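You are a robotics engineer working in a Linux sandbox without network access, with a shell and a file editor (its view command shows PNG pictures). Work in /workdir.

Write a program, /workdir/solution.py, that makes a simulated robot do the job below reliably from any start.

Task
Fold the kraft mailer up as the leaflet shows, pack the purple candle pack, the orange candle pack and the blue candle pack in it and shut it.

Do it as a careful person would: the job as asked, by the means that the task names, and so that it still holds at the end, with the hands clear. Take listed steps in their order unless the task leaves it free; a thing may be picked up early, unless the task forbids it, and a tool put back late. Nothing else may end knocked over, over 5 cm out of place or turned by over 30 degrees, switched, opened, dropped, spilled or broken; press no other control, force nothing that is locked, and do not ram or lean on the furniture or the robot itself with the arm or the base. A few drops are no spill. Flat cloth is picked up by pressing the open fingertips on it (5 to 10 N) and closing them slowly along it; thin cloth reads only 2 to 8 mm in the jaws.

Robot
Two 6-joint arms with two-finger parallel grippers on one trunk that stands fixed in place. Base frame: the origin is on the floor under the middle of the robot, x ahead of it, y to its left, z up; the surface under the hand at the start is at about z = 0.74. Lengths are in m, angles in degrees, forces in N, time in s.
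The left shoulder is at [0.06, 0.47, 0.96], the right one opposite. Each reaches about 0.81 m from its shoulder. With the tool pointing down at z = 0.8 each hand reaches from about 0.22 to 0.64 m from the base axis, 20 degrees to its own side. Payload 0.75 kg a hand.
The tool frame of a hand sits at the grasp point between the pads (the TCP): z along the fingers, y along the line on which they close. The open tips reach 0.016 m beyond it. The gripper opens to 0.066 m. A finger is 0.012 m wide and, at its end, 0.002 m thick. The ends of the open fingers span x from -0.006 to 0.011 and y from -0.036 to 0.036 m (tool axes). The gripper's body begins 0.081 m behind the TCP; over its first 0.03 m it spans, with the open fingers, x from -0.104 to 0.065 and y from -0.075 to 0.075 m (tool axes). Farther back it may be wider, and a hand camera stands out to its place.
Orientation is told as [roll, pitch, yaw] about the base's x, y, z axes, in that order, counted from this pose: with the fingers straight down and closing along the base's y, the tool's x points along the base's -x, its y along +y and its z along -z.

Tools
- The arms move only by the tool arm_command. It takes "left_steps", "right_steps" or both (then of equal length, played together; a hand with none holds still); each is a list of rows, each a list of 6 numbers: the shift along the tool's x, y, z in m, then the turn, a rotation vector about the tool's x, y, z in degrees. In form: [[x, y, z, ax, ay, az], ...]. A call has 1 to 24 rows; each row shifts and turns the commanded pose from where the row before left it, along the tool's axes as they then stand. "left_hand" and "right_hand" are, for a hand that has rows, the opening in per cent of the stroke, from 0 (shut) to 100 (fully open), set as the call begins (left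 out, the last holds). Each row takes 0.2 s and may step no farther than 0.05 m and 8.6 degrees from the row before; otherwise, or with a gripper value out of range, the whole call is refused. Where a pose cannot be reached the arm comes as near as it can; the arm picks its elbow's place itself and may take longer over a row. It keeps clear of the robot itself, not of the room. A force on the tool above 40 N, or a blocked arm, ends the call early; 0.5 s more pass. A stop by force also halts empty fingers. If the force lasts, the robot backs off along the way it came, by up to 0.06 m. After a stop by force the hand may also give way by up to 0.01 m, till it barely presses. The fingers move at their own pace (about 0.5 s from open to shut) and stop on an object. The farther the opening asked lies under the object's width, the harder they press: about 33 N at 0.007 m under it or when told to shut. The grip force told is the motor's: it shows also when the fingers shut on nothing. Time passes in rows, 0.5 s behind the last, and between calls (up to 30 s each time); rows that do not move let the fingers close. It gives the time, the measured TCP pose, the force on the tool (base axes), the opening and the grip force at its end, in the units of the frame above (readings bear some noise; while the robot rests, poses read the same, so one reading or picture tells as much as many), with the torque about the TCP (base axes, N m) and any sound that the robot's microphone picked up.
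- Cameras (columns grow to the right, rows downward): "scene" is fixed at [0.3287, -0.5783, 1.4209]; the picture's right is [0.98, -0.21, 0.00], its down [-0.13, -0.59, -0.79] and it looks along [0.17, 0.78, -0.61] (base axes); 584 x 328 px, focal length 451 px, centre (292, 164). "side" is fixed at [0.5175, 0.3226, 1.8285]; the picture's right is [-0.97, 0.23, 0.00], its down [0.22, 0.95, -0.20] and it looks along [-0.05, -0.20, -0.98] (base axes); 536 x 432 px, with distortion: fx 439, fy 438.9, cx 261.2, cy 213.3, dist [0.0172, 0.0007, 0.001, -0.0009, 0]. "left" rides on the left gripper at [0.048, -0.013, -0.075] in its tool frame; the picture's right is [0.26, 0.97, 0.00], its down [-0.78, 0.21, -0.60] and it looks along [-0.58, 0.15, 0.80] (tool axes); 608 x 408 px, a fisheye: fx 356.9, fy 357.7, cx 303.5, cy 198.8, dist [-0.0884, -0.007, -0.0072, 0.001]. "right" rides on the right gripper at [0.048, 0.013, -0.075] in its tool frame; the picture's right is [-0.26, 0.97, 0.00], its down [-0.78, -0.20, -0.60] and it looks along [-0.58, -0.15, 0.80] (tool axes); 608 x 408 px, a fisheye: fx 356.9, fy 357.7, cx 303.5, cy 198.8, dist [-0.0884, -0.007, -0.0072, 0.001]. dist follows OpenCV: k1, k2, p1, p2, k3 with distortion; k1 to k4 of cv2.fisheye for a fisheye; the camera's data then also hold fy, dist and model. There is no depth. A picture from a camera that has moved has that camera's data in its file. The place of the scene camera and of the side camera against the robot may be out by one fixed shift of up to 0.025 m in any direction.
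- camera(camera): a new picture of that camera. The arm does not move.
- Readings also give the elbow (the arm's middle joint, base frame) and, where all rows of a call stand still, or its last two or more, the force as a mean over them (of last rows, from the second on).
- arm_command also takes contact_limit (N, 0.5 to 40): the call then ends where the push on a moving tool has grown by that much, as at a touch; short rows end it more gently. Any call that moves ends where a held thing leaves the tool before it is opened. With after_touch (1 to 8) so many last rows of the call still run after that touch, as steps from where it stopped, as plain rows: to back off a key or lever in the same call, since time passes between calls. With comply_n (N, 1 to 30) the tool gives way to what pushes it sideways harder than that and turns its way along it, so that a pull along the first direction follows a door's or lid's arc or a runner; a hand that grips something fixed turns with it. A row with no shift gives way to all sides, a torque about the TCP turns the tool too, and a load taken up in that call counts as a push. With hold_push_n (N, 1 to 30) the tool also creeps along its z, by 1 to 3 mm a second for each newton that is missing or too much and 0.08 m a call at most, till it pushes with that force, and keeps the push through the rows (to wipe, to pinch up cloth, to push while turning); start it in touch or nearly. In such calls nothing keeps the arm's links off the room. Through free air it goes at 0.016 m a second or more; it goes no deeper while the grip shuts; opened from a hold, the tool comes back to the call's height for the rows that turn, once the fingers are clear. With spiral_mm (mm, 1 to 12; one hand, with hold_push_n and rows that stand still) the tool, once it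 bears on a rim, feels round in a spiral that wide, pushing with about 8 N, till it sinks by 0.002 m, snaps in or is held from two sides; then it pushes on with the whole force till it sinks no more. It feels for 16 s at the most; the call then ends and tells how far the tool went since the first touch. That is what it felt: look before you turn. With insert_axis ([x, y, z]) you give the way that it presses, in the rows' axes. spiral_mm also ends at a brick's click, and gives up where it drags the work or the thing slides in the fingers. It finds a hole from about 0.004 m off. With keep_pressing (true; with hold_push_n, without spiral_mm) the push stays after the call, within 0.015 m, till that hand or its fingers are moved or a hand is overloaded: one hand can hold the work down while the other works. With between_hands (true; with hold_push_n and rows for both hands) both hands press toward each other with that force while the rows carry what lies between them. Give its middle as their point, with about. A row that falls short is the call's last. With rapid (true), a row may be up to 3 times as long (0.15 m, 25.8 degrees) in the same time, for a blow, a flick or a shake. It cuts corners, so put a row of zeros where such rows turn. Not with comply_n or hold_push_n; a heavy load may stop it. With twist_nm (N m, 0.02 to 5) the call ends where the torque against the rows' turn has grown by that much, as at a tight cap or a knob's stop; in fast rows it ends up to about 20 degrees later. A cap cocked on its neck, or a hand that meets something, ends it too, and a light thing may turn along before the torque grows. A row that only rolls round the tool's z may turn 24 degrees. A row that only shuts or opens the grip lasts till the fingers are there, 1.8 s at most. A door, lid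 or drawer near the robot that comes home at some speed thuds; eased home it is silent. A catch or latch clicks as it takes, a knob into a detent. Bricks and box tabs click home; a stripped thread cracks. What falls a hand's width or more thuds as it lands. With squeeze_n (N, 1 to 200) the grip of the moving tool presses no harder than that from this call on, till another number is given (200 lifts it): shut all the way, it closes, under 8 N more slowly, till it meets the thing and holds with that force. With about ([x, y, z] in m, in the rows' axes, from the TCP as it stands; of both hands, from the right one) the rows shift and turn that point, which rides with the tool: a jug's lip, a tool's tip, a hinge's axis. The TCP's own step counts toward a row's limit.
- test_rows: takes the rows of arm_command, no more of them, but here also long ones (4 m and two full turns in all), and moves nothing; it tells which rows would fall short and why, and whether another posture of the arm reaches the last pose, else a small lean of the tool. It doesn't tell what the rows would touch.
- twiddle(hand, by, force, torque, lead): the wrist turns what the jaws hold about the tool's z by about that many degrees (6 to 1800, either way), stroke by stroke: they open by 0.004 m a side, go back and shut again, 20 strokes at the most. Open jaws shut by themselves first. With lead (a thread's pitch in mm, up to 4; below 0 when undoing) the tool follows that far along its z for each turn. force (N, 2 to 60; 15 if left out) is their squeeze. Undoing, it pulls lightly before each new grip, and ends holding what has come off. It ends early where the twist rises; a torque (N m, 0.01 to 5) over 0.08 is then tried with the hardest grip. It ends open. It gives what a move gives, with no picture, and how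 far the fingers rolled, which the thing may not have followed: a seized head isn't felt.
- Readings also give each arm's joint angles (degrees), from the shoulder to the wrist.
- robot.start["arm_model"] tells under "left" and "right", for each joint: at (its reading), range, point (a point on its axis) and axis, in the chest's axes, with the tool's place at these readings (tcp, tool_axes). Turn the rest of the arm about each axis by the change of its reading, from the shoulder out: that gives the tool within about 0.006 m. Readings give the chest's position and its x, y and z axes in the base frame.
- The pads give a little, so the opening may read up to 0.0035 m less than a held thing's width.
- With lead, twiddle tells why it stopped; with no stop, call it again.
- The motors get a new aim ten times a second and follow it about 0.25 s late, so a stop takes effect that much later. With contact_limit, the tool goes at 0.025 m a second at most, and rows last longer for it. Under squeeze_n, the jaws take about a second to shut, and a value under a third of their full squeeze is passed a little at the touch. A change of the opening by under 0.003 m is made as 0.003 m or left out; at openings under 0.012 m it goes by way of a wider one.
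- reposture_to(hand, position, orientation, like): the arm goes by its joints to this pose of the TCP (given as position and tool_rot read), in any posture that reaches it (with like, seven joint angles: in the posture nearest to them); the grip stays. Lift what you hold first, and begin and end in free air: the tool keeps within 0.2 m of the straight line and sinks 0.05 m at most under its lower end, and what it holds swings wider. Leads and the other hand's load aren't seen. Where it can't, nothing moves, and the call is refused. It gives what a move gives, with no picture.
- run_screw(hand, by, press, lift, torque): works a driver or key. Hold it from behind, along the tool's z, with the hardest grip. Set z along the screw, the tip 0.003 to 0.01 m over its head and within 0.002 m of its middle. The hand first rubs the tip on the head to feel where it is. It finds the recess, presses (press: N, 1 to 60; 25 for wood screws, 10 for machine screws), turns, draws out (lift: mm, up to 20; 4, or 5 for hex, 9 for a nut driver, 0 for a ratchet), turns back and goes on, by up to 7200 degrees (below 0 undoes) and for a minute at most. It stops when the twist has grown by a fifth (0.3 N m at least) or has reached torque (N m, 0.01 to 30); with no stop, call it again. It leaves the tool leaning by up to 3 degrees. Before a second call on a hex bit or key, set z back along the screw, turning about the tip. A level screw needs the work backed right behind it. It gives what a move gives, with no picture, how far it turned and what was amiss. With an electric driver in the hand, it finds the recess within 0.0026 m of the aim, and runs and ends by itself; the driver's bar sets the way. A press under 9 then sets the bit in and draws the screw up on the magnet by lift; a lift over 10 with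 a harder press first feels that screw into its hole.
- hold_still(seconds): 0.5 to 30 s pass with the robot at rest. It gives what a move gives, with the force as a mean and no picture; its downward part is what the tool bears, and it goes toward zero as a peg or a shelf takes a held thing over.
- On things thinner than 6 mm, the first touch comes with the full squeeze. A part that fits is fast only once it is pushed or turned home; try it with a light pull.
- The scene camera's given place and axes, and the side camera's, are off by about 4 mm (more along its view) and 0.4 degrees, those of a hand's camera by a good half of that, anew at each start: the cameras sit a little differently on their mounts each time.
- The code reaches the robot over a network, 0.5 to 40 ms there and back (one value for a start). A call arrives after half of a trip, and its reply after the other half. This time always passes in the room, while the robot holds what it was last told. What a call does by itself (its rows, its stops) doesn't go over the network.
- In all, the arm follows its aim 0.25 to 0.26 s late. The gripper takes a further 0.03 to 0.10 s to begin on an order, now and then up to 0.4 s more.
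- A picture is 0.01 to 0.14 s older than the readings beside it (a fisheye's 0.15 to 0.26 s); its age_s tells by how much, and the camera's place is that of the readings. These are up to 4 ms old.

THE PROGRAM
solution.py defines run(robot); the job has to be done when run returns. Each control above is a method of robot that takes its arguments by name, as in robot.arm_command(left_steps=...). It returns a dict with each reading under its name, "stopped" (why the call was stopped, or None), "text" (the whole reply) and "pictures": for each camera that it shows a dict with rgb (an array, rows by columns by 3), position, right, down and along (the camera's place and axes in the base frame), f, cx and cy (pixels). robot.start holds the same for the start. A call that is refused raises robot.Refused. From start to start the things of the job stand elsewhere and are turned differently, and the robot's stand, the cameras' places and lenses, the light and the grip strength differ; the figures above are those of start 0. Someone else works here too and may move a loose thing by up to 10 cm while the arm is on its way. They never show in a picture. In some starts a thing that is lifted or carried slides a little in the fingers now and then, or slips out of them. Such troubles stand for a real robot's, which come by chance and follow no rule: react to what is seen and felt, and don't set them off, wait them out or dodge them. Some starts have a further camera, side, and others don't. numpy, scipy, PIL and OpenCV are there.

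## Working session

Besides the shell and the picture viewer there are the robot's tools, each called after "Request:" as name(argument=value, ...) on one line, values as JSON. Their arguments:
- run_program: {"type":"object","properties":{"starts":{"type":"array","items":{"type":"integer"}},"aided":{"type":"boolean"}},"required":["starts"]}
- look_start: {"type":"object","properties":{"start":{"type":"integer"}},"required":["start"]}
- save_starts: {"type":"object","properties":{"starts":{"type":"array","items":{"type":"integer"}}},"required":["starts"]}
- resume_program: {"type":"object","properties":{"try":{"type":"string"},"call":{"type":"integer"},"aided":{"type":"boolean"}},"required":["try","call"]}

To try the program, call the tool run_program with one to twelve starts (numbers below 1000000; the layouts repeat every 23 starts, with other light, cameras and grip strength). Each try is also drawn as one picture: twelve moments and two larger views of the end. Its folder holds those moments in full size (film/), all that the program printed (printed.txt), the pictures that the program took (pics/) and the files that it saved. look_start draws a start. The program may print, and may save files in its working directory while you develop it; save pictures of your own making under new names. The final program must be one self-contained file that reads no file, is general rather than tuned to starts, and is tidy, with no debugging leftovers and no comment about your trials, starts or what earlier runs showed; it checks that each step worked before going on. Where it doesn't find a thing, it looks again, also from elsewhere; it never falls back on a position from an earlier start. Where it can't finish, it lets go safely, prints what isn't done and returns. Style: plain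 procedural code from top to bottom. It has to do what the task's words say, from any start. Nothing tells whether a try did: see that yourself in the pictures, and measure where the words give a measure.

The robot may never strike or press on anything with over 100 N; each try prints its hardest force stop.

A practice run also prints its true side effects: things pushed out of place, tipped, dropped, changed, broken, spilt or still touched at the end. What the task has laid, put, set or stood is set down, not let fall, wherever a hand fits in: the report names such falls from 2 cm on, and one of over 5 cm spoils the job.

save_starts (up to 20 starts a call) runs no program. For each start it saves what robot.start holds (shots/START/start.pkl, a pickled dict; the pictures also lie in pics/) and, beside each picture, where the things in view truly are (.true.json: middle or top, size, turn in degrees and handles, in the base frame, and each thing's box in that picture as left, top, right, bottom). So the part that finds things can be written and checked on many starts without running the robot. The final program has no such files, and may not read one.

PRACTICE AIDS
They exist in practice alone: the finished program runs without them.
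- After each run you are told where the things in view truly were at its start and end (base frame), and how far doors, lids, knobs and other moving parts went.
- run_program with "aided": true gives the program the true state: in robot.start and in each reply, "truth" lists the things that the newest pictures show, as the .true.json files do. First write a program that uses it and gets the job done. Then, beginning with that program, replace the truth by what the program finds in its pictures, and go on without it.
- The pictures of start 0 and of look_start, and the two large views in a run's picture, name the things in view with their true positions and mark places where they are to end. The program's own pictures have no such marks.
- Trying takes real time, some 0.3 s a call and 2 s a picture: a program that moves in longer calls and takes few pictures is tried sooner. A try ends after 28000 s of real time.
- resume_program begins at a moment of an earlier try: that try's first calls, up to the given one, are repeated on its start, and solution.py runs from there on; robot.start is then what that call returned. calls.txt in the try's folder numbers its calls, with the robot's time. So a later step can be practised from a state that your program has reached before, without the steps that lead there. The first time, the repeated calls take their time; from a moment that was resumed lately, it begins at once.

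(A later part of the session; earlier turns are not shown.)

```bash
cd /workdir; cat src/d_fold.py
```

```text
# ---------------------------------------------------------------- working on the card
# The left hand works while the right one pins the mailer down.  A piece of work is a list of stages in the
# mailer's frame.  Once the mailer is turned round, that frame is mirrored, so the side worked on is always "left".

EAR, WING = "left front ear", "left wing"
FRONT_PLACE, WING_PLACE, BACK_PLACE = (412, 238, -107), (350, 235, -104), (400, 240, -94)
WALL_OF = {EAR: "front", WING: "back"}
ROLL = ("left outer", "left top", "left inner")


def in_room(pose, box=None):
    pose = (job.box if box is None else box) @ pose
    return pose @ np.diag([1, np.sign(np.linalg.det(pose)), 1, 1])


def stage(pose, gap=0, push=(0, 0, 0), folds=None, touch=()):
    """A hand's pose, its opening and push (N), the folds at that time, and the panels that its tips may touch."""
    return SimpleNamespace(pose=pose, gap=gap, push=np.array(push, float), folds={**job.folds, **(folds or {})}, touch=touch)


def clearance(at):
    """How far the hand stays from the table and the card at a stage."""
    room = min(hand_clearance(at.pose, at.gap, mailer_points(at.folds, at.touch)), hand_corners(at.pose, at.gap, 40)[:, 2].min() + 4)
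    for name in at.touch:
        room = min(room, hand_clearance(at.pose, at.gap, apply(panel_frame(name, at.folds), SAMPLES[name]), 30) + 6)
    return room


def best_option(hand, options, plan, least):
    """The stages of the option that leaves the hand and the arm most room, and the posture to begin them in."""
    best, chosen = least, None
    for option in options:
        stages = plan(*option)
        room = 8
        for at in stages:
            room = room if room <= best else min(room, clearance(at))
        if room > best:
            play_room, q, _ = best_posture(hand, [in_room(at.pose) for at in stages], (False,))
            note_option(option, room, play_room)
            if q is not None and min(room, play_room) > best:
                best, chosen = min(room, play_room), (stages, q)
    if chosen is None:
        raise Trouble(f"the {hand} hand finds no room to work")
    return chosen


def still_there():
    """Looks at the mailer once more when a hand has arrived, and tells whether it is still about where it was."""
    before = job.box
    if not locate_mailer(take_views(cameras_on_mailer()), {}):
        raise Trouble("the mailer is not where it was")
    return steps_between(before, job.box, 10, 4) < 1


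def choose(hand, options, plan, least=-5):
    """Takes the hand to the first stage of the best option.  Returns its stages."""
    options = list(options)
    for _ in range(3):
        stages, q = best_option(hand, options, plan, least)
        travel(hand, q, stages[0].gap)
        if still_there():
            break
    return stages


def play(hand, stages, pace=15.0, squeeze=FULL_SQUEEZE):
    for gap, group in groupby(stages, lambda at: at.gap):
        group = list(group)
        move(hand, [in_room(at.pose) for at in group], pace, gap, squeeze, [job.box[:3, :3] @ at.push for at in group])


def fingertip(place, tilt, toward, roll, normal=None):
    """Shut fingers that lean by tilt toward an azimuth.  At roll 0 they close in the plane in which they lean,
    at 270 the camera is underneath.  With a normal, they touch a face at place."""
    pose = aim(place, leaning(tilt, toward), spin(Z, toward) @ (-cos(tilt), 0, sin(tilt))) @ turn(Z, roll)
    if normal is not None:
        pose[:3, 3] += normal * (np.abs(normal @ pose[:3, :2]) @ (5, 2))
    return pose


def backed(pose, distance):
    return pose @ shift(z=-distance)


def withdraw(hand, distance=50, up=0):
    raised = shift(z=up) @ goal_of(hand)
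    move(hand, [raised, backed(raised, distance)])


def rest_of(bend):
    """Where a fold springs back to after it was held at an angle."""
    return 0.63 * (bend - 10)


def unpin():
    if job.pinned:
        job.pinned = False
        if arms["right"].clamping:
            press("right", 0)
            grip("right", 30)
        withdraw("right", 60, 12)


def pin(x, y, force=27):
    """Presses the mailer on the table with the right fingertips."""
    unpin()
    lying = [name for name in PANELS if panel_frame(name, job.folds)[2, 2] > 0.98]

    def plan(tilt, toward):
        way = job.box[:3, :3].T @ (cos(toward), sin(toward), 0)
        spot = fingertip((x, y, CARD), tilt, np.degrees(np.arctan2(way[1], way[0])), 270, Z)
        return [stage(pose, touch=lying) for pose in (backed(shift(z=12) @ spot, 40), shift(z=12) @ spot, shift(z=-1) @ spot)]

    stages = choose("right", product((44, 36, 51, 58), (-113, -100, -126, -87)), plan)
    job.pinned, arms["right"].clamping = True, False
    play("right", stages[1:], 12)
    press("right", force)
    say("pin", "right")


def clamp_front(places=(20, 30), force=28):
    """Holds the mailer down by its front wall with the right hand, from over the finished side."""
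    def plan(x, tilt):
        spot = fingertip((x, -WALL_HINGE - 1.5, 44 + max(0, x - 40) / 4), tilt, 0, 270)
        return [stage(pose, 30) for pose in (backed(shift(z=40) @ spot, 20), shift(z=40) @ spot, spot)]

    stages = choose("right", product(places, (50, 44, 56, 38)), plan)
    job.pinned = arms["right"].clamping = True
    play("right", stages[1:], 12)
    if grip("right", 0) < 0.8:
        raise Trouble("the fingers missed the front wall")
    reposture("right", joints("right"))
    press("right", force)
    say("clamp", "right")


def brace(force):
    """Lets the right hand lean against a push that the left one is about to give."""
    arm = arms["right"]
    drive("right", [arm.goal] * 3, pushes=np.linspace(arm.push, arm.push * Z - force * job.box[:3, 0], 4)[1:])


def drag_blank(by, askew):
    """Slides the flat blank under the fingertips.  It follows about half of the way, and turns if pulled off its middle."""
    middle, aside = apply(job.box, (0, 58, CARD - 1)), np.cross(Z, unit(by))
    for lever, ahead, share in ((140, -0.25, 1), (110, -0.25, 1), (110, 0, 0.8), (80, -0.3, 0.7), (40, 0.2, 0.5), (0, -0.25, 0.5)):
        start = aim(middle + lever * np.clip(askew / 12, -1, 1) * aside + ahead * by, -Z, aside)
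        end = frame(share * by) @ start
        if best_posture("left", [shift(z=30) @ start, start, end])[0] > 0 and np.linalg.norm(end[:2, 3] - SHOULDER["left"][:2]) < 570:
            break
    roll = reach("left", [shift(z=30) @ start, start, end], 30)
    if not still_there():
        return
    move("left", [start @ roll], 10)
    press("left", 12)
    move("left", [end @ roll], 35, pushes=[arms["left"].push])
    withdraw("left", 50, 12)
    job.box = frame(0.5 * share * by) @ job.box


def raise_edge(hinge_x, edge_x, y, push=11, top=62):
    """Lifts a flap off the table: one open fingertip pushes on its edge and carries it round its fold."""
    hinge, gap = np.array([hinge_x, y, 0.0]), 28

    def ray(angle):
        return np.array([-cos(angle), 0, sin(angle)])

    def at(radius, angle, z=0, force=(0, 0, 0), turned=None):
        tilt = 14 - 0.7 * (angle if turned is None else turned)
        along, up = np.array([sin(tilt), 0, -cos(tilt)]), np.array([cos(tilt), 0, sin(tilt)])
        return stage(aim(hinge + radius * ray(angle) + z * Z + up * gap / 2, along, up) @ roll, gap, force)

    def fingertip_at():
        return min((apply(invert(job.box) @ pose_of("left"), side * gap / 2 * Y) - hinge for side in (1, -1)), key=lambda tip: tip[0])

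    radius, roll = hinge_x - edge_x, np.eye(4)
    outline = [at(radius + 8, 0, 35), at(radius + 8, 0), at(radius, top / 2), at(radius, top), at(radius + 20, 20, 40)]
    roll = reach("left", [in_room(step.pose) for step in outline], gap)
    if not still_there():
        raise Trouble("the blank has moved")
    play("left", [at(radius + 8, 0, 8)], 12)
    settle("left")
    play("left", [at(radius + 8, 0, -1)], 5)
    press("left", 6)
    brace(4)
    down = arms["left"].push[2]
    play("left", [at(radius + r, 0, -1, ((push - 1.2 * down) * share, 0, down))
                  for r, share in zip(np.linspace(6, -4, 6), (0.4, 0.6, 0.8, 1, 1, 1))]
         + [at(radius - 4, 0, -1, (push - 1.2 * down * share, 0, down * share)) for share in (0.75, 0.5, 0.25, 0)])
    say("in", "left")
    radius = -fingertip_at()[0] - 1
    play("left", [at(radius, angle, 0, -push * ray(angle)) for angle in [0, 1, 2, 4, 7, 10, *np.linspace(14, top, 9)]])
    say("arc", "left")
    lag = np.clip(top - np.degrees(np.arctan2(fingertip_at()[2], -fingertip_at()[0])), 0, 16)
    play("left", [at(radius, top + part * lag, 0, -push * ray(top), top) for part in (0.5, 1)])
    say("arc", "left")
    wait(2)
    play("left", [at(radius + r, top * part, 0, -push * share * ray(top * part))
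                  for r, part, share in ((0, 0.85, 1), (0, 0.7, 0.8), (0, 0.55, 0.6), (2, 0.5, 0.3), (8, 0.45, 0), (14, 0.45, 0))]
         + [at(radius + 20, 20, 40)])
    brace(0)


# where the fingers pinch a raised flap, in the flap's own frame
PINCHES = {WING: aim((-132, 172, 0), (sin(78), -cos(78), 0), Z), EAR: aim((-131, -87, 0), (sin(68), cos(68), 0), Z)}


def pinch_pose(flap, wall, angle, box=None):
    return in_room(panel_frame(flap, {WALL_OF[flap]: wall, flap: angle}) @ PINCHES[flap], box)


def way_to_pinch(flap, angle):
    """The poses by which the fingers slide onto a flap that stands at an angle, and lift it further."""
    entry = pinch_pose(flap, 0, angle)
    entry = turn(job.box[:3, 1], 39 - angle, entry[:3, 3]) @ entry
    return [backed(entry, 32), entry, pinch_pose(flap, 0, 52)]


def take_flap(flap, later):
    """Pinches a raised flap, and takes the blank by it to the first of the later poses."""
    roll = reach("left", way_to_pinch(flap, job.folds[flap]) + later, 28)
    if not still_there():
        raise Trouble("the blank has moved")
    way = way_to_pinch(flap, job.folds[flap])
    move("left", [way[1] @ roll], 12)
    say("entered", "left")
    if grip("left", 0) < 0.8:
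        raise Trouble(f"the fingers missed the {flap}")
    move("left", [way[2] @ roll, later[0] @ roll], 20)
    job.folds[flap] = 52


def swing_flap(flap, steps, pace):
    """Takes the pinched flap and its wall through pairs of angles."""
    grasp, poses = invert(job.box @ panel_frame(flap, job.folds)) @ goal_of("left"), []
    for job.folds[WALL_OF[flap]], job.folds[flap] in steps:
        poses.append(job.box @ panel_frame(flap, job.folds) @ grasp)
    move("left", poses, pace)


FRONT_SWING = ((0, 52), (25, 52), (52, 45), (75, 30), (95, 15), (75, 30), (52, 27))
BACK_SWING = ((0, 52), (15, 50), (30, 45), (50, 35), (70, 20), (95, 8), (112, 0), (128, -8), (142, -18))


def front_swing():
    return ([pinch_pose(EAR, wall, ear, station(*FRONT_PLACE)) for wall, ear in FRONT_SWING]
            + [pinch_pose(EAR, *FRONT_SWING[-1], station(*WING_PLACE))])


def swing_front_wall():
    """Takes the blank to its place by the raised ear, swings the front wall up, and takes the blank on."""
    take_flap(EAR, front_swing())
    job.box = station(*FRONT_PLACE)
    pin(140, 0)
    swing_flap(EAR, FRONT_SWING[1:5], 15)
    wait(5)
    snap("scene", "swung")
    swing_flap(EAR, FRONT_SWING[5:], 15)
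    unpin()
    move("left", [station(*WING_PLACE) @ invert(job.box) @ goal_of("left")], 20)
    job.box = station(*WING_PLACE)
    grip("left", 24)
    withdraw("left", 45)


def swing_back_wall():
    """Takes the blank to its place by the raised wing and swings the back wall over, with the lid in line."""
    take_flap(WING, [pinch_pose(WING, wall, wing, station(*BACK_PLACE)) for wall, wing in BACK_SWING])
    job.box = station(*BACK_PLACE)
    pin(168, 0)
    swing_flap(WING, BACK_SWING[1:], 20)
    wait(6)
    snap("scene", "swung")
    swing_flap(WING, ((128, -12), (112, -6), (95, 0), (80, 0)), 20)
    grip("left", 30)
    withdraw("left")
    job.folds["back"] = 77


def wall_face(end, angle, x, height):
    """A place on the outer face of the front or back wall, and the face's normal."""
    pose = panel_frame(end, {end: angle})
    return apply(pose, (x, ENDS[end] * (WALL_HINGE + height), -CARD / 2)), -pose[:3, 2]


def crease_wall(end, x, options, force=19, bend=146):
    """Pushes a wall far over and holds it down, so that it springs back to upright."""
    e, now = ENDS[end], job.folds[end]

    def plan(first_tilt, last_tilt, toward, roll):
        def at(angle, strain, away=0):
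            place, normal = wall_face(end, angle, x, 55)
            push = -0.11 * strain * normal - e * Y * np.interp(angle, (50, 80), (4, 0)) * (not away) - Z * strain / 25
            if angle < 65 and end == "front":
                place, normal = wall_face(end, angle, x, 65)[0] + (0, 5, -9), -Y
            pose = fingertip(place + e * away * Y, np.interp(angle, (now, bend), (first_tilt, last_tilt)), toward, roll, normal)
            return stage(pose, 0, push, {end: now if away else angle}, () if away else (end,))

        near = at(now, 0, 14)
        down = [at(angle, angle - max(now, rest_of(angle))) for angle in np.linspace(now, bend, 16)]
        up = [at(angle, max(0, angle - 88)) for angle in np.linspace(bend, 84, 9)]
        return [stage(backed(near.pose, 40)), near] + down + up + [stage(at(84, 0, 14).pose, folds={end: 84})]

    stages = choose("left", options, plan)
    play("left", stages[1:18], 10)
    press("left", force)
    say("creased", "left")
    wait(9)
    snap("scene", "held")
    play("left", stages[17:], 10)
    withdraw("left", 60)
    job.folds.update({end: 88, f"left {end} ear": -12, f"right {end} ear": -10})


def ear_face(end, angle, radius, height):
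    """A place on the outer face of an ear, and the face's normal."""
    pose = panel_frame(f"left {end} ear", {**job.folds, f"left {end} ear": angle})
    return apply(pose, (-EAR_HINGE - radius, ENDS[end] * (WALL_HINGE + height), -CARD / 2)), -pose[:3, 2]


def sweep_back_ear(bend=172):
    """Sweeps the ear into the mailer from behind and holds it there, so that it springs back to square."""
    name = "left back ear"
    now = job.folds[name]

    def plan(tilt, toward):
        def at(angle, strain=0):
            place, normal = ear_face("back", angle, 35, 17)
            pose = fingertip(place, tilt, np.interp(angle, (40, bend), (185, toward)), 270, normal)
            return stage(pose, 0, -0.05 * strain * normal, {name: max(angle, now)}, (name,))

        near = shift(y=14) @ at(now - 10).pose
        inward = [at(angle, max(0, angle - max(now, rest_of(angle)))) for angle in np.linspace(now - 10, bend, 15)]
        outward = [at(angle, max(0, angle - rest_of(bend))) for angle in np.linspace(bend, rest_of(bend) - 14, 7)]
        return [stage(backed(near, 45)), stage(backed(near, 20)), stage(near)] + inward + outward

    stages = choose("left", product((50, 46, 54), (212, 204, 196)), plan, -12)
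    play("left", stages[1:18])
    say("ear", "left")
    wait(7)
    snap("left", "held")
    play("left", stages[18:])
    withdraw("left")
    job.folds.update({name: 90, "back": job.folds["back"] - 10})


def pinch_front_ear():
    """Sweeps the ear in with one finger and pinches it against its wall, which the other finger keeps upright."""
    now = job.folds[EAR]

    def plan(tilt, toward, side):
        def at(place, gap, finger, angle):
            pose = aim(place, leaning(tilt, toward), side * Y) @ shift(y=-side * finger * gap / 2)
            return stage(pose, gap, folds={EAR: max(angle, now)}, touch=(EAR, "front"))

        def sweeping(angle):
            place, normal = ear_face("front", angle, 30, 30)
            return at(place + normal * np.interp(angle, (0, 90, 150), (8, 8, 3)), 54, 1, angle)

        def holding(wall, gap, angle):
            return at(wall_face("front", wall, -70, np.interp(gap, (7, 44), (38, 48)))[0], gap, -1, angle)

        near = shift(y=-8) @ sweeping(now - 10).pose
        return ([stage(backed(near, 45), 54), stage(near, 54)] + [sweeping(angle) for angle in np.linspace(now - 10, 122, 10)]
                + [at(holding(88, 7, 178).pose[:3, 3], gap, 0, angle) for gap, angle in ((54, 132), (7, 178))]
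                + [holding(wall, 44, 95) for wall in (80, 95, 84)])

    stages = choose("left", product((12, 6, 20), (225, 270, 180), (1, -1)), plan)
    play("left", stages[1:14])
    wait(3)
    say("ear", "left")
    snap("left", "held")
    play("left", stages[14:], 5)
    withdraw("left")
    job.folds.update({EAR: 95, "front": 88})


def right_wall(end, to=96):
    """Pushes a wall that has sagged outward back to upright."""
    now = job.folds[end]

    def plan(x, tilt, toward, roll):
        def at(angle, push=0):
            place, normal = wall_face(end, angle, x, 48)
            return stage(fingertip(place, tilt, toward, roll, normal), 0, -push * normal, {end: max(angle, now)}, (end,))

        return [stage(backed(at(now - 14).pose, 45)), at(now - 14), at(to, 1), at(now - 10)]

    options = {"back": product((-80,), (52, 58), (146, 136, 156), (270, 90)),
               "front": product((-30,), (24, 14, 34), (-125, -110, -140), (270,))}
    stages = choose("left", options[end], plan)
    play("left", stages[1:2])
    play("left", stages[2:3], 5)
    say("nudge", "left")
    snap("scene", "nudged")
    play("left", stages[3:], 8)
    withdraw("left")
    job.folds[end] = 88


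def side_pose(tip, tilt, gap, finger, lean):
    """The hand over the side, tilted outward and leaning away from the lid, with its inner (1) or outer (-1) tip at a place."""
    along, up = np.array([sin(tilt), 0, -cos(tilt)]), np.array([cos(tilt), 0, sin(tilt)])
    pose = aim(np.array(tip) - finger * up * gap / 2, along, -up)
    return turn(X, lean + tilt / 11, pose[:3, 3]) @ pose


def roll_side(radius=28, inward=-12, rise=5):
    """Gets under the side while the right hand tips the mailer up.  Stands the side up, rolls it over the ears by
    a push close to its top, straddles it and squeezes it shut."""
    def plan(y, lean, roll):
        def at(x, z, tilt, gap, finger, folds, push=(0, 0, 0), dy=0):
            pose = side_pose((x, y + dy, z), tilt, gap, finger, lean) @ turn(Z, roll)
            return stage(pose, gap, push, dict(zip(ROLL, folds)), ROLL)

        under = [at(x, z, 48, 0, 1, (17, 0, 0)) for x, z in ((-258, 40), (-256, 9), (-224, 9))]
        up = [at(x, z, tilt, gap, 1, (outer, 0, 0)) for x, z, tilt, gap, outer in (
            (-219, 16, 48, 0, 19), (-207, 42, 48, 0, 31), (-186, 70, 48, 0, 45), (-160, 89, 50, 0, 60),
            (-133, 70 + radius, 54, 30, 75), (-107, 66.5 + radius, 54, 56, 90))]
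        over = [at(-OUTER_HINGE + radius * sin(angle), 66.5 + radius * cos(angle), 54, 56, 1, (90, angle, 0), (force * cos(angle), 0, -force * sin(angle)))
                for angle, force in ((10, 3), (25, 6), (45, 6), (70, 6), (95, 6))]
        astride = [at(-OUTER_HINGE - CARD / 2 + min(0, 0.77 * tilt + 4), z, tilt, gap, -1, (90, top, inner), (0, 0, -force), dy)
                   for tilt, gap, dy, z, top, inner, force in (
            (42, 48, 0, 24, 92, 20, 8), (30, 42, 0, 24, 92, 40, 6), (18, 38, 2, 22, 92, 50, 2), (6, 36, 4, 21, 92, 55, 0),
            (inward / 2, 36, 6, 21, 92, 60, 0), (inward, 36, 8, 21, 92, 60, 0), (inward, 0, 8, 21 + rise, 92, 60, 0))]
        astride[-1].pose = shift(x=4.5 - 0.2 * inward) @ astride[-1].pose
        return under + up + over + astride + [at(-100, z, 0, 0, 0, (90, 80, 100), (0, 0, -force), 8) for z, force in ((21, 6), (16, 14))]

    stages = choose("left", [(-22, 18, 0), (-22, 14, 0), (-14, 6, 180), (-14, 12, 180)], plan, -14)
    play("left", stages[1:2], 10)
    press("right", 0)
    held = goal_of("right")
    move("right", [job.box @ turn(Y, 4, OUTER_HINGE * X) @ turn(X, -14, WALL_HINGE * Y) @ invert(job.box) @ held], 8)
    play("left", stages[2:4], 8)
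    move("right", [held], 8)
    press("right", 28)
    play("left", stages[4:9], 12)
    brace(4)
    for a, b in ((9, 14), (14, 16)):
        play("left", stages[a:b], 5)
        say("over", "left", 1 if abs(wrap(yaw_of(stages[0].pose))) < 90 else -1)
        snap("scene", "over")
    brace(0)
    for a, b in ((16, 20),):
        play("left", stages[a:b], 12)
        snap("scene", "straddled")
    play("left", stages[20:21], 4)
    wait(1)
    say("shut", "left")
    snap("left", "shut")
    grip("left", 0, 9)
    reposture("left", joints("left"))
    play("left", stages[21:], 5, 9)
    say("dragged", "left")
    snap("left", "dragged")
    grip("left", 30)
    withdraw("left", 80)
    job.folds.update(dict.fromkeys((*ROLL, "left front ear", "left back ear"), 90))


def press_side(force=18):
    """Presses the top of the side down with the flank of the fingers, so that its tabs click into their slots."""
    def plan(y, tilt, toward):
        def at(z):
            return stage(fingertip((-95.5, y, z), tilt, toward, 270) @ shift(x=-10.6, z=20), touch=ROLL)

        return [stage(backed(at(90).pose, 30)), at(90), at(76), at(69)]

    stages = choose("left", product((-16, -8), (44, 50), (200, 190, 180)), plan)
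    play("left", stages[1:3], 10)
    play("left", stages[3:], 3)
    press("left", force)
    say("pressed", "left")
    play("left", stages[2::-1], 10)
    job.folds.update(dict.fromkeys(ENDS, 88))


def carry_mailer(places):
    """Slides the mailer through some places by its finished side."""
    for lean, roll in ((6, 180), (12, 180), (16, 0)):
        grasp = side_pose((-100, -16, 40), 0, 0, 0, lean) @ turn(Z, roll)
        poses = [in_room(backed(grasp, 60))] + [in_room(grasp, box) for box in [job.box] + places]
        if best_posture("left", poses, (False,))[0] > 0:
            break
    reach("left", poses, 34, (False,))
    move("left", poses[1:2], 15)
    if grip("left", 0) < 1.5:
        raise Trouble("the fingers missed the side")
    move("left", poses[2:], 22)
    job.box = places[-1]
    grip("left", 34)
    withdraw("left", 60)


def turn_round(*places):
    """Turns the mailer by half a turn through some places, and mirrors its frame."""
    mirror = np.diag([np.sign(np.linalg.det(job.box)), 1, 1, 1])
    carry_mailer([on_table(*place) @ mirror for place in places])
    job.box = job.box @ np.diag([-1, 1, 1, 1])
    job.folds = {name: job.folds[name.replace("left", "right") if "left" in name else name.replace("right", "left")] for name in PANELS}
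    park("left")


TURN_AWAY = ((390, 290, -85), (400, 295, -60), (415, 295, -30), (425, 280, 0), (420, 245, 30), (405, 200, 58), (385, 165, 85))
TURN_BACK = ((400, 190, 110), (410, 210, 145), (420, 215, 180), (420, 210, 215), (410, 195, 240), (400, 180, 265))
```

```bash
cd /workdir; cat src/e_lid.py src/f_pack.py src/g_main.py
```

```text
# ---------------------------------------------------------------- the lid

def twist_flap(flap, bend, options):
    """Slides the fingers over a flap of the lid from its free edge and turns it about its fold."""
    now = job.folds[flap]
    hinge, outward = PANELS[flap][1:3]

    def plan(along_fold, slant, side):
        place = hinge + 11 * outward + along_fold * (Y if flap == WING else X)
        grasp = aim(place, spin(Z, -slant if flap == WING else slant) @ -outward, side * Z)

        def at(angle, gap, back=0):
            pose = backed(panel_frame(flap, {**job.folds, flap: angle}) @ grasp, back)
            return stage(pose, gap, folds={flap: angle}, touch=() if back > 50 else (flap, "lid"))

        left_at = rest_of(bend) + 4
        return ([at(now, 36, 75), at(now, 36)] + [at(angle, 8) for angle in np.linspace(now, bend + 8, 6)]
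                + [at(angle, 8) for angle in np.linspace(bend, left_at, 3)] + [at(left_at, 36, 75)])

    stages = choose("left", options, plan)
    play("left", stages[1:2], 12)
    play("left", stages[2:8], 12)
    wait(4)
    say("twisted", "left")
    play("left", stages[8:], 15)
    job.folds[flap] = rest_of(bend)


def pinch_wing(bend=166):
    """Sweeps the wing round with one finger and pinches it against the lid, so that it springs back to just over square."""
    now = job.folds[WING]

    def plan(slant, side):
        def at(x, height, gap, angle):
            along = (cos(slant), -sin(slant), 0)
            pose = aim((x - WING_HINGE, 180, height - gap / 2), along, side * Z)
            return stage(panel_frame("lid", job.folds) @ pose, gap, folds={WING: max(angle, now)}, touch=(WING, "lid"))

        def sweeping(angle, radius=42):
            return at(-radius * cos(angle) - 2 * sin(angle), radius * sin(angle), 58, angle)

        near = sweeping(now - 20)
        pinched = CARD + 30 * np.tan(np.radians(180 - bend))
        return ([stage(backed(near.pose, 45), 58), near] + [sweeping(angle) for angle in np.linspace(now - 10, 90, 5)]
                + [at(30, 41, 58, 126), at(30, 41, 44, 126), at(30, pinched - CARD / 2, pinched, bend), at(30, 41, 50, 126), at(-45, 45, 50, 95)])

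    stages = choose("left", product((15, 25, 35), (1, -1)), plan)
    play("left", stages[1:8], 12)
    play("left", stages[8:9], 12)
    play("left", stages[9:10], 4)
    wait(4)
    say("pinched", "left")
    play("left", stages[10:11], 4)
    play("left", stages[11:], 12)
    job.folds[WING] = 96


def shut_lid(tucked=116):
    """Folds the tuck flap in with one finger and the lid down with the other till the flap is inside, and presses the lid home."""
    lid, now = job.folds["lid"], job.folds["tuck"]

    def plan(x, lean, side):
        def at(lid, tuck, on_tuck, on_lid=58, gap=None, finger=0, tilt=None, push=0):
            folds = {**job.folds, "lid": lid, "tuck": tuck}
            behind = apply(panel_frame("lid", folds), (x, TUCK_HINGE - on_lid, -CARD / 2))
            ahead = apply(panel_frame("tuck", folds), (x, TUCK_HINGE + on_tuck, -CARD / 2))
            across = unit(ahead - behind) if tilt is None else np.array([0, -cos(tilt), sin(tilt)])
            gap = np.linalg.norm(ahead - behind) if gap is None else gap
            middle = ((behind + ahead) / 2, ahead - across * gap / 2, behind + across * gap / 2)[finger]
            pose = aim(middle, spin(across, lean) @ np.cross(across, -X), side * across)
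            return stage(pose, gap, (0, 0, -push), {"lid": lid, "tuck": max(tuck, now)}, ("lid", "tuck"))

        sweep = [at(max(lid, angle), tuck, 44, gap=OPEN, finger=1, tilt=tilt, push=push) for angle, tuck, tilt, push in (
            (0, now - 15, 42, 0), (6, now + 10, 42, 2), (14, 80, 40, 4), (20, 100, 36, 5), (24, tucked, 30, 5))]
        carry = [at(angle, tuck, on_tuck, push=6) for angle, tuck, on_tuck in (
            (26, tucked, 44), (34, tucked, 42), (42, tucked, 40), (50, tucked, 38), (58, tucked, 36), (64, tucked - 3, 35), (68, 106, 33))]
        home = [at(angle, 100, 0, on_lid, OPEN, -1, tilt, 6)
                for angle, on_lid, tilt in ((70, 56, -8), (74, 54, 12), (82, 48, 16), (90, 44, 12))]
        return [stage(backed(sweep[0].pose, 45), OPEN)] + sweep + carry + home

    stages = choose("left", product((-30,), (35, 45, 25), (1, -1)), plan)
    play("left", stages[1:4], 8)
    for i in range(4, len(stages)):
        play("left", stages[i:i + 1], 6)
        say("stage %d" % i, "left")
        snap("scene", "carried")
    press("left", 15)
    say("home", "left")
    snap("scene", "home")
    withdraw("left", 60, 15)
    job.folds.update({"lid": 90, "tuck": 90})


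# ---------------------------------------------------------------- packing
# A pack's frame has the origin in its middle, y across its thickness, and z up as it stands in the rack.

PACK = np.array([80.0, 17, 75])
PACK_POINTS = np.array(list(product(np.linspace(-0.5, 0.5, 6), (-0.5, 0.5), np.linspace(-0.5, 0.5, 6)))) * PACK
PACK_SQUEEZE = 14


def pack_grasp(lean):
    return aim((-8, 0, 15), (sin(lean), 0, -cos(lean)), -Y)


def leaning_pack(layer, tilt):
    """A pack that stands on its edge on the packs below it, tilted toward where it is to lie."""
    upright = frame((0, 0, PACK[2] / 2), spin(Z, 90))
    return shift(5 * layer - 46, 3, CARD + PACK[1] * layer) @ turn(Y, tilt) @ shift(x=-PACK[1] / 2) @ upright


def way_to_lay(layer, tilt, lean):
    """The stages by which a pack is stood in the mailer, let down on one finger, and left."""
    down = leaning_pack(layer, tilt) @ pack_grasp(lean)
    over = shift(z=76 - 17 * layer) @ leaning_pack(layer, tilt + 8) @ pack_grasp(lean)
    away = shift(14, 0, -4) @ down
    return [stage(over, PACK[1]), stage(shift(z=12) @ down, PACK[1]), stage(down, PACK[1], (0, 0, -3)),
            stage(down, 60), stage(away, 60), stage(shift(0, 0, 25) @ away, 60), stage(shift(z=-20) @ over, 60)]


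def take_pack(pack, lean):
    """Lifts a pack out of the rack."""
    ways = [[shift(z=60) @ grasp, grasp, shift(z=70) @ grasp] for grasp in (pack @ pack_grasp(lean), pack @ HALF_TURN @ pack_grasp(lean))]
    way = max(ways, key=lambda poses: best_posture("right", poses, (False,))[0])
    reach("right", way, 44, (False,))
    move("right", way[1:2], 12)
    settle("right")
    gap = grip("right", 0, PACK_SQUEEZE)
    say("gripped", "right")
    reposture("right", joints("right"))
    move("right", way[2:], 12)
    say("lifted", "right")
    arms["right"].load = apply(invert(pack_grasp(lean)), PACK_POINTS)


def lay_pack(layer, lean):
    stages = choose("right", product((layer,), (36, 32, 28), (lean,)), way_to_lay)
    snap("right", "over")
    move("right", [in_room(stages[1].pose)], 12)
    move("right", [in_room(stages[2].pose)], 4, pushes=[stages[2].push])
    say("stood", "right")
    snap("right", "stood")
    arms["right"].load = None
    for gap in (26, 36, 48, 60):
        grip("right", gap)
    snap("right", "opened")
    play("right", stages[4:5], 4)
    play("right", stages[5:], 12)


# ---------------------------------------------------------------- the job

def let_go():
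    """Opens the fingers that are at the card and draws them back."""
    job.pinned = False
    for hand, arm in arms.items():
        arm.push = np.zeros(3)
        reposture(hand, joints(hand))
        if arm.load is None and room_around(hand, arm.goal, gap_of(hand), surroundings()) < 12:
            grip(hand, max(gap_of(hand), 24))
            way = trace(hand, arm.goal, [backed(shift(z=6) @ goal_of(hand), 60)], 12)
            drive(hand, way or [])


def achieve(step, done, work, doubts, tries=3):
    """Repeats a piece of work, and a look at the folds that it may change, till it is seen to be done."""
    for attempt in range(tries):
        if done():
            return
        try:
            work(attempt)
        except Trouble as trouble:
            print(f"Trouble with {step}: {trouble}.")
            let_go()
        look(doubts)
    if not done():
        raise Trouble(f"{step} did not work")


def blank_in_reach():
    off = job.box[:3, 3] - (415, 240, TABLE)
    return off[0] < 35 and abs(off[1]) < 45 and best_posture("left", way_to_pinch(EAR, 22) + front_swing())[0] > 2.5


def slide_blank(attempt):
    askew, by = yaw_of(job.box) + 110, np.array([415, 240, TABLE]) - job.box[:3, 3]
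    if abs(askew) > 9:
        by[1] = np.sign(by[1]) * max(abs(by[1]), min(90, 6 * abs(askew)))
    drag_blank(by * min(1.8, 190 / np.linalg.norm(by)), askew)


def lift_flap(flap, attempt):
    hinge, y = (EAR_HINGE, -78) if flap == EAR else (WING_HINGE, 184)
    pin(125, y)
    raise_edge(-hinge, -149, y, 11 + 2 * attempt, 62 + 4 * attempt)
    job.folds[flap] = 24
    unpin()


def start_front_wall(attempt):
    if job.folds[EAR] < 15:
        achieve("placing the blank", blank_in_reach, slide_blank, {}, 14)
    if attempt or job.folds[EAR] < 15:
        job.folds[EAR] = min(job.folds[EAR], 14)
        achieve("lifting an ear", lambda: job.folds[EAR] > 15, lambda attempt: lift_flap(EAR, attempt), {EAR: (0, 50)})
    swing_front_wall()


def start_back_wall(attempt):
    job.folds[WING] = min(job.folds[WING], 14)
    achieve("lifting a wing", lambda: job.folds[WING] > 15, lambda attempt: lift_flap(WING, attempt), {WING: (0, 50)})
    swing_back_wall()


def crease_back_wall(attempt):
    if not job.pinned:
        pin(168, 0)
    crease_wall("back", -70, product((58, 52), (35,), (135, 145), (0, 180, 90)))


def crease_front_wall(attempt):
    pin(140, 0, 30)
    crease_wall("front", 50, product((24,), (24,), (-110, -125, -90), (270,)))


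def fold_walls():
    ears = {end: {f"{side} {end} ear": (-30, 30) for side in SIDES} for end in ENDS}
    achieve("raising the front wall", lambda: job.folds["front"] > 35, start_front_wall, {"front": (0, 80), EAR: (0, 50)})
    mark("front")
    achieve("raising the back wall", lambda: job.folds["back"] > 55, start_back_wall, {"back": (0, 100), "lid": (-15, 15), WING: (-25, 50)})
    mark("back")
    achieve("creasing the back wall", lambda: job.folds["back"] > 82, crease_back_wall, {"back": (60, 110), "lid": (-15, 15), **ears["back"]})
    achieve("creasing the front wall", lambda: job.folds["front"] > 80, crease_front_wall, {"front": (40, 110), **ears["front"]})
    mark("walls")


def nudge_wall(end):
    if not job.pinned:
        pin(85, 0)
    right_wall(end)


def tuck_ear(end):
    if not job.pinned:
        pin(85, 0)
    (sweep_back_ear if end == "back" else pinch_front_ear)()


def close_side(attempt):
    unpin()
    clamp_front((50, 60, 40))
    roll_side()
    press_side()


def fold_side():
    for end in ("back", "front"):
        ear = f"left {end} ear"
        achieve(f"folding in a {end} ear", lambda: job.folds[ear] > 80, lambda attempt: tuck_ear(end), {end: (65, 100), ear: (-20, 120)})
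        achieve(f"righting the {end} wall", lambda: job.folds[end] > 84, lambda attempt: nudge_wall(end), {end: (65, 100), ear: (70, 120)})
    mark("ears")
    achieve("rolling a side over", lambda: job.folds["left inner"] > 80, close_side, dict.fromkeys(ROLL, (0, 100)), 1)
    mark("side")
```

```bash
cd /workdir; cat dev/dbg.py; cat dev/off.py; ls dev
```

```text
# development aids, appended to the sources
import os,pickle,time,sys,traceback
np.set_printoptions(precision=1,suppress=True,linewidth=200)
OFF={3:{'left':[-0.5,-0.1,0.1,0.2,-1.4,0.3],'right':[0.6,0.3,-0.2,-2.2,0.9,-1.1]},22:{'left':[-1.3,.8,-.5,4.5,.6,.7],'right':[1.4,.1,-.3,-2.2,-1.7,.3]},12:{'left':[-.2,-.2,.2,-1.3,-2.3,-2],'right':[-1.1,-.1,-.1,3.2,-.1,2.1]}}
D=SimpleNamespace(n=0,log=[],out=None,t0=time.time(),pic=0,truth=None,aided=True,running=False,tilt=0,agreed=(0,0))
def P(*a):
    if D.out is None: D.out=open('out.txt','w')
    print('#%d t%.0f'%(D.n,job.reading['clock']),*a,file=D.out,flush=True)
class Counted:
    def __init__(s,r): s.r=r;s.start=r.start;s.Refused=r.Refused
    def __getattr__(s,k):
        def f(**kw):
            r=getattr(s.r,k)(**kw);D.n+=1
            if k=='camera': D.pic=D.n;D.truth=r.get('truth')
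            if k!='camera':
                e=[l for l in r['text'].split('\n') if l and not l.startswith(('left','right','chest','clock','truth','stops so'))]
                if e or r['stopped']: P('  !!',k,r['stopped'],e)
            return r
        return f
def short(k): return {'left':'L','right':'R'}.get(k.split()[0],'')+''.join(w[:2] for w in k.split() if w not in SIDES)
def tname(n):
    n=n[13:].replace('outer wall','outer').replace('inner wall','inner').replace('wall top','top').replace(' wall','').replace('lid wing','wing').replace('tuck flap','tuck')
    return n
def told(truths):
    """the truth of some pictures as (box pose, folds), in the job's own (maybe mirrored) frame"""
    box,f,ax,packs=None,{},{},{}
    for tr in truths:
        for t in tr or []:
            if t['name']=='kraft mailer': box=on_table(1000*t['centre'][0],1000*t['centre'][1],t['yaw']);D.tilt=t.get('tilt',0)
            elif t['name']=='candle pack': packs[tuple(t['centre'])]=t
            elif 'now' in t and t['name'].startswith('kraft'): f[tname(t['name'])]=t['now'];ax[tname(t['name'])]=np.array(t['axis'])
    D.packs=list(packs.values())
    if box is not None:
        lid=None
        for n,a in ax.items():
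            a=box[:3,:3].T@a;s=SIDES.get(n.split()[0],0)
            if 'back ear' in n: f.setdefault('back',np.degrees(np.arctan2(-s*a[2],-s*a[1])))
            if 'front ear' in n: f.setdefault('front',np.degrees(np.arctan2(s*a[2],-s*a[1])))
            if 'wing' in n: lid=np.degrees(np.arctan2(-s*a[2],-s*a[1]))
        if lid is not None and 'back' in f: f.setdefault('lid',wrap(lid-f['back']))
    if job.box is not None and np.linalg.det(job.box)<0:
        f={(k.replace('left','@').replace('right','left').replace('@','right')):v for k,v in f.items()}
        if box is not None: box=box@np.diag([-1,1,1,1])
    return box,f
def where(b): return '(%.0f %.0f %.0f)'%(b[0,3],b[1,3],np.degrees(np.arctan2(-b[0,1],b[1,1]))) if b is not None else '(?)'
def snap(cam,tag=''):
    if not D.aided or cam not in job.robot.start['pictures']: return
    r=job.robot.camera(camera=cam);box,f=told([r.get('truth')])
    D.log.append(dict(tag=tag,views=[dict(name=cam,call=D.pic)]))
    P('[%d]'%(len(D.log)-1),'~'+tag,where(box),'TILT%d'%D.tilt if D.tilt>1 else '',' '.join('%s=%.0f'%(short(k),f[k]) for k in PANELS if abs(f.get(k,0))>2.5 and (abs(f[k]-job.folds[k])>3.5)))
_view_of,_locate_mailer,_agreement,_solve_calibration,_find_rack=view_of,locate_mailer,agreement,solve_calibration,find_rack
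def view_of(name,picture):
    v=_view_of(name,picture);v.call=D.pic;v.truth=D.truth;return v
def agreement(shape,views):
    D.agreed=_agreement(shape,views);return D.agreed
def keep(tag,views,**more):
    D.log.append(dict(tag=tag,views=[dict(name=v.name,call=v.call,picture={k:x for k,x in v.picture.items() if k!='rgb'},given=v.given,read=v.read,gaps=v.gaps,truth=v.truth) for v in views],
        off={h:arms[h].offset.copy() for h in HANDS},mounts={k:v.copy() for k,v in job.mounts.items()},box=job.box,folds=dict(job.folds),**more))
def locate_mailer(views,doubts):
    keep('look',views,doubts=doubts);before=job.box;t0=time.process_time();ok=_locate_mailer(views,doubts);box,f=told([v.truth for v in views]);D.log[-1].update(box2=job.box,folds2=dict(job.folds))
    d=invert(before)@job.box;err=''
    if box is not None:
        e=job.box[:2,3]-box[:2,3]-job.gauge;err='E(%.0f %.0f %.0f)%s'%(*e,yaw_of(invert(box)@job.box),' TILT%d'%D.tilt if D.tilt>1 else '')
    P('[%d]'%(len(D.log)-1),'LOOK' if doubts else 'look','' if ok else 'FAILED',where(job.box),'d(%.0f %.0f %.0f)'%(d[0,3],d[1,3],yaw_of(d)),err,'%d %.2f'%D.agreed,
      ' '.join('%s=%.0f%s'%(short(k)+'*'*(k not in doubts),job.folds[k],'/%.0f'%f[k] if k in f else '') for k in PANELS if k in doubts or abs(f.get(k,job.folds[k])-job.folds[k])>5.5),'%.0fs'%(time.process_time()-t0) if doubts else '')
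    return ok
def solve_calibration(views):
    keep('calibration',views);w=_solve_calibration(views);box,f=told([v.truth for v in views]);job.gauge=job.box[:2,3]-box[:2,3] if box is not None else np.zeros(2)
    P('[%d] calibrated'%(len(D.log)-1),len(views),'slip %.1f'%w,where(job.box),'gauge',job.gauge,*[arms[h].offset for h in HANDS]);return w
def find_rack():
    v=_find_rack();keep('rack',[v],rack=job.rack);t=[t for t in v.truth or [] if t['name']=='order rack']
    P('[%d] rack'%(len(D.log)-1),where(job.rack),t and where(on_table(1000*t[0]['centre'][0],1000*t[0]['centre'][1],t[0]['yaw'])),'%d %.2f'%D.agreed);return v
import builtins
def print(*a,**k):
    if 'file' not in k and D.running: P('PRINT',*a)
    builtins.print(*a,**k)
def launch(robot,side=None):
    begin(Counted(robot));D.aided='truth' in robot.start;job.gauge=np.zeros(2)
    if side is None: side=int(1e4*robot.start['pictures']['scene']['position'][0])%2
    if not side: job.mounts.pop('side',0)
    P('cameras',list(job.mounts))
def say(tag,h,finger=0):
    Mi=invert(job.box);g=gap_of(h);a=apply(Mi@pose_of(h),(0,finger*g/2,0));d=apply(Mi@goal_of(h),(0,finger*g/2,0));i=lambda v:' '.join('%.0f'%x for x in v)
    P(tag,h[0],i(a),'| err',i(a-d),'| F',i(Mi[:3,:3]@job.reading[h+'_contact_force']),'| gap %.1f'%g,'q [',i(joints(h)))
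def mark(name):
    name+='2'*os.path.exists('mark_%s.pkl'%name);pickle.dump(dict(log=D.log),open('log.pkl','wb'))
    st=dict(n=D.n,job={k:v for k,v in vars(job).items() if k not in('robot','reading')},arms={h:vars(arms[h]) for h in HANDS},reading={k:v for k,v in job.reading.items() if k not in('pictures','truth')})
    pickle.dump(st,open('mark_%s.pkl'%name,'wb'));P('MARK',name)
def resume(robot,path):
    st=pickle.load(open('/workdir/runs/'+path,'rb'));job.robot=Counted(robot);job.reading=st['reading'];vars(job).update(st['job']);D.n=st['n']
    for h in HANDS: vars(arms[h]).update(st['arms'][h])
def fresh(robot,s):
    begin(Counted(robot))
    for h in HANDS: arms[h].offset=np.array(OFF[s][h],float);restart(h)
    tr=robot.start['truth'];m=[t for t in tr if t['name']=='kraft mailer'][0];job.box=on_table(1000*m['centre'][0],1000*m['centre'][1],m['yaw'])
    r=[t for t in tr if t['name']=='order rack']
    if r: job.obstacles=[apply(on_table(1000*r[0]['centre'][0],1000*r[0]['centre'][1],r[0]['yaw']),[(x,y,z) for x in range(-60,61,15) for y in range(-100,101,20) for z in(10,35,60,85)])]
def guarded(f):
    D.running=True
    try: f()
    except Exception as e: P('FAILED',repr(e),' < '.join('%s:%d'%(t.name,t.lineno) for t in traceback.extract_tb(e.__traceback__)[::-1]))
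    finally: pickle.dump(dict(log=D.log),open('log.pkl','wb'));P('real %.0f'%(time.time()-D.t0))

def parkboth():
    for h,y in(('left',400),('right',-300)): reposture(h,postures(h,aim((340,y,960),-Z,Y))[0])
OFF_XY={0: [0.428, 0.267], 1: [0.422, 0.154], 2: [0.355, 0.121], 3: [0.362, 0.038], 4: [0.423, 0.273], 5: [0.409, 0.261], 6: [0.365, 0.181], 7: [0.334, 0.185], 8: [0.355, 0.211], 9: [0.378, 0.242], 10: [0.437, 0.205], 11: [0.357, 0.204], 12: [0.398, 0.108], 13: [0.425, 0.197], 14: [0.46, 0.298], 15: [0.384, 0.218], 16: [0.347, 0.079], 17: [0.441, 0.218], 18: [0.335, 0.27], 19: [0.431, 0.234], 20: [0.415, 0.248], 21: [0.338, 0.256], 22: [0.385, 0.007]}

def note_option(o,a,b): P('  option',o,'card %.0f arm %.0f'%(a,b))
def start_of(robot):
    m=[t for t in robot.start['truth'] if t['name']=='kraft mailer'][0]['centre']
    s=min(OFF_XY,key=lambda k:np.hypot(OFF_XY[k][0]-m[0],OFF_XY[k][1]-m[1]))
    OFF.setdefault(s,{h:[0]*6 for h in HANDS});fresh(robot,s);P('start',s)
def rejoin(robot,s):
    r=robot.hold_still(seconds=.5);job.robot,job.reading=Counted(robot),r
    job.box, job.folds, job.obstacles, job.pinned = None, dict.fromkeys(PANELS, 0.0), [], False
    for h,arm in arms.items():
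        arm.offset,arm.push,arm.load=np.array(OFF[s][h],float),np.zeros(3),None;restart(h);reposture(h,arm.goal)
    snap('side')
def angle_of(cam,name):
    tr=job.robot.camera(camera=cam).get('truth') or []
    return {tname(t['name']):t['now'] for t in tr if 'now' in t and t['name'].startswith('kraft')}.get(name,np.nan)
def why(stages):
    out=[]
    for i,at in enumerate(stages):
        w={n:hand_clearance(at.pose,at.gap,apply(panel_frame(n,at.folds),SAMPLES[n]),30*(n in at.touch))+6*(n in at.touch) for n in PANELS}
        n=min(w,key=w.get);out.append((w[n],i,n))
    return '%.0f stage %d %s'%min(out)
def survey(hand,options,plan,least=0):
    for o in options:
        st=plan(*o);print(o,why(st),'arm %.0f'%best_posture(hand,[in_room(a.pose) for a in st],(False,))[0])
    raise Trouble('surveyed')
def variant(options):
    try: k=int(open('/workdir/dev/variant.txt').read())
    except Exception: k=0
    open('/workdir/dev/variant.txt','w').write(str(k+1));P('variant',options[k%len(options)]);return options[k%len(options)]
def arm_why(hand,poses):
    theirs=cKDTree(arm_points(other(hand),arms[other(hand)].goal,gap_of(other(hand))));out=[]
    if not postures(hand,poses[0]): return 'far0'
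    for q in postures(hand,poses[0]):
        rows=[]
        for i,p in enumerate(poses):
            path=trace(hand,q,[p],40)
            if path is None: rows.append((-999,'far',i));break
            for q in path:
                pts=arm_points(hand,q,0);j=np.minimum(q-JOINT_RANGE[:,0],JOINT_RANGE[:,1]-q)
                rows+=[(j.min(),'q%d=%.0f'%(j.argmin()+1,q[j.argmin()]),i),(2*(abs(q[4])-5),'straight',i),(np.maximum(pts[:,0]-195,pts[:,2]-835).min(),'slab',i),(min(theirs.query(pts)[0].min()-20,hand_clearance(forward(hand,q),0,theirs.data)-5),'other',i),(hand_corners(forward(hand,q),0,60)[:,2].min()-TABLE,'table',i)]
        out.append('%.0f %s@%d'%min(rows))
    return ' / '.join(out)
def survey(hand,options,plan,least=0):
    for o in options:
        st=plan(*o);print(o,why(st),'| arm',arm_why(hand,[in_room(a.pose) for a in st]))
    raise Trouble('surveyed')
def true_packs(cam='side'):
    tr=job.robot.camera(camera=cam).get('truth') or []
    ps=[t for t in tr if t['name']=='candle pack']
    for t in ps: P('   pack',apply(invert(job.box),1000*np.array(t['centre'])),'yaw %.0f tilt %.0f'%(wrap(t['yaw']-yaw_of(job.box)),t['tilt']))
    return ps
class Scored(Exception): pass
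def score_of(f,*a):
    global choose
    keep=choose
    def fake(hand,options,plan,least=-5):
        best=(-99,None,None,None)
        for o in options:
            st=plan(*o);room=min(8,min(clearance(s) for s in st))
            if room>best[0]:
                r,q,_=best_posture(hand,[in_room(s.pose) for s in st],(False,))
                if q is not None and min(room,r)>best[0]: best=(min(room,r),o,trace(hand,q,[in_room(s.pose) for s in st],40)[-1],hand)
        raise Scored(best)
    choose=fake;pinned=job.pinned;job.pinned=False
    try: f(*a)
    except Scored as e: return e.args[0]
    finally: choose=keep;job.pinned=pinned
"""offline access to the sources"""
import sys,os,glob,pickle,time;sys.path.insert(0,'/workdir/dev')
_src=''.join(open(f).read() for f in sorted(glob.glob('/workdir/src/[a-y]_*.py')))+open('/workdir/dev/dbg.py').read()
exec(compile(_src,'sources','exec'))
from cam import load,truth
from vis import montage
def start(s):
    st=load(s);begin(SimpleNamespace(start=st));return st
def true_box(s):
    t=truth(s)['kraft mailer'];return on_table(1000*t['centre'][0],1000*t['centre'][1],t['yaw'])
def diff(a,b):
    d=invert(b)@a;return np.r_[d[:2,3],yaw_of(d)]
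def drawn(shape,view,reach=3,zoom=1):
    match_edges(shape,view,reach);e=view.edges;im=view.picture['rgb'].copy()
    uv=project(view.picture,apply(invert(camera_pose(view)),e.points))
    if view.name not in HANDS and len(uv):
        c=np.clip(uv.mean(0)-(101,68),0,(im.shape[1]-203,im.shape[0]-136)).astype(int);im=cv2.resize(im[c[1]:c[1]+136,c[0]:c[0]+203],None,fx=3,fy=3,interpolation=cv2.INTER_CUBIC);uv=(uv-c)*3+1
    for u,r,c in zip(uv,e.rim,e.clear):
        cv2.circle(im,tuple((u*8).astype(int).tolist()),10,((0,0,255) if r else (0,255,255)) if c>.3 else ((255,0,0) if r else (255,0,255)),-1,cv2.LINE_AA,3)
    return im
__pycache__
c1.py
c2.py
c3.py
c4.py
cam.py
chk.py
d.sh
dbg.py
dry.py
e1.py
e10.py
e11.py
e12.py
e13.py
e14.py
e15.py
e16.py
e17.py
e18.py
e19.py
e2.py
e20.py
e21.py
e22.py
e23.py
e24.py
e25.py
e26.py
e27.py
e28.py
e29.py
e3.py
e30.py
e31.py
e4.py
e5.py
e6.py
e7.py
e8.py
e9.py
ev.py
f1.py
lib.py
mk.sh
mont.py
o.sh
off.py
ops1.py
ops2.py
ops3.py
ops4.py
ops5.py
opt.py
ov.py
s1.py
s2.py
s3.py
s4.py
s5.py
s6.py
s7.py
s8.py
s9.py
t1.py
t2.py
t3.py
t4.py
t5.py
t6.py
t7.py
t8.py
t9.py
tab.py
variant.txt
vis.py
```

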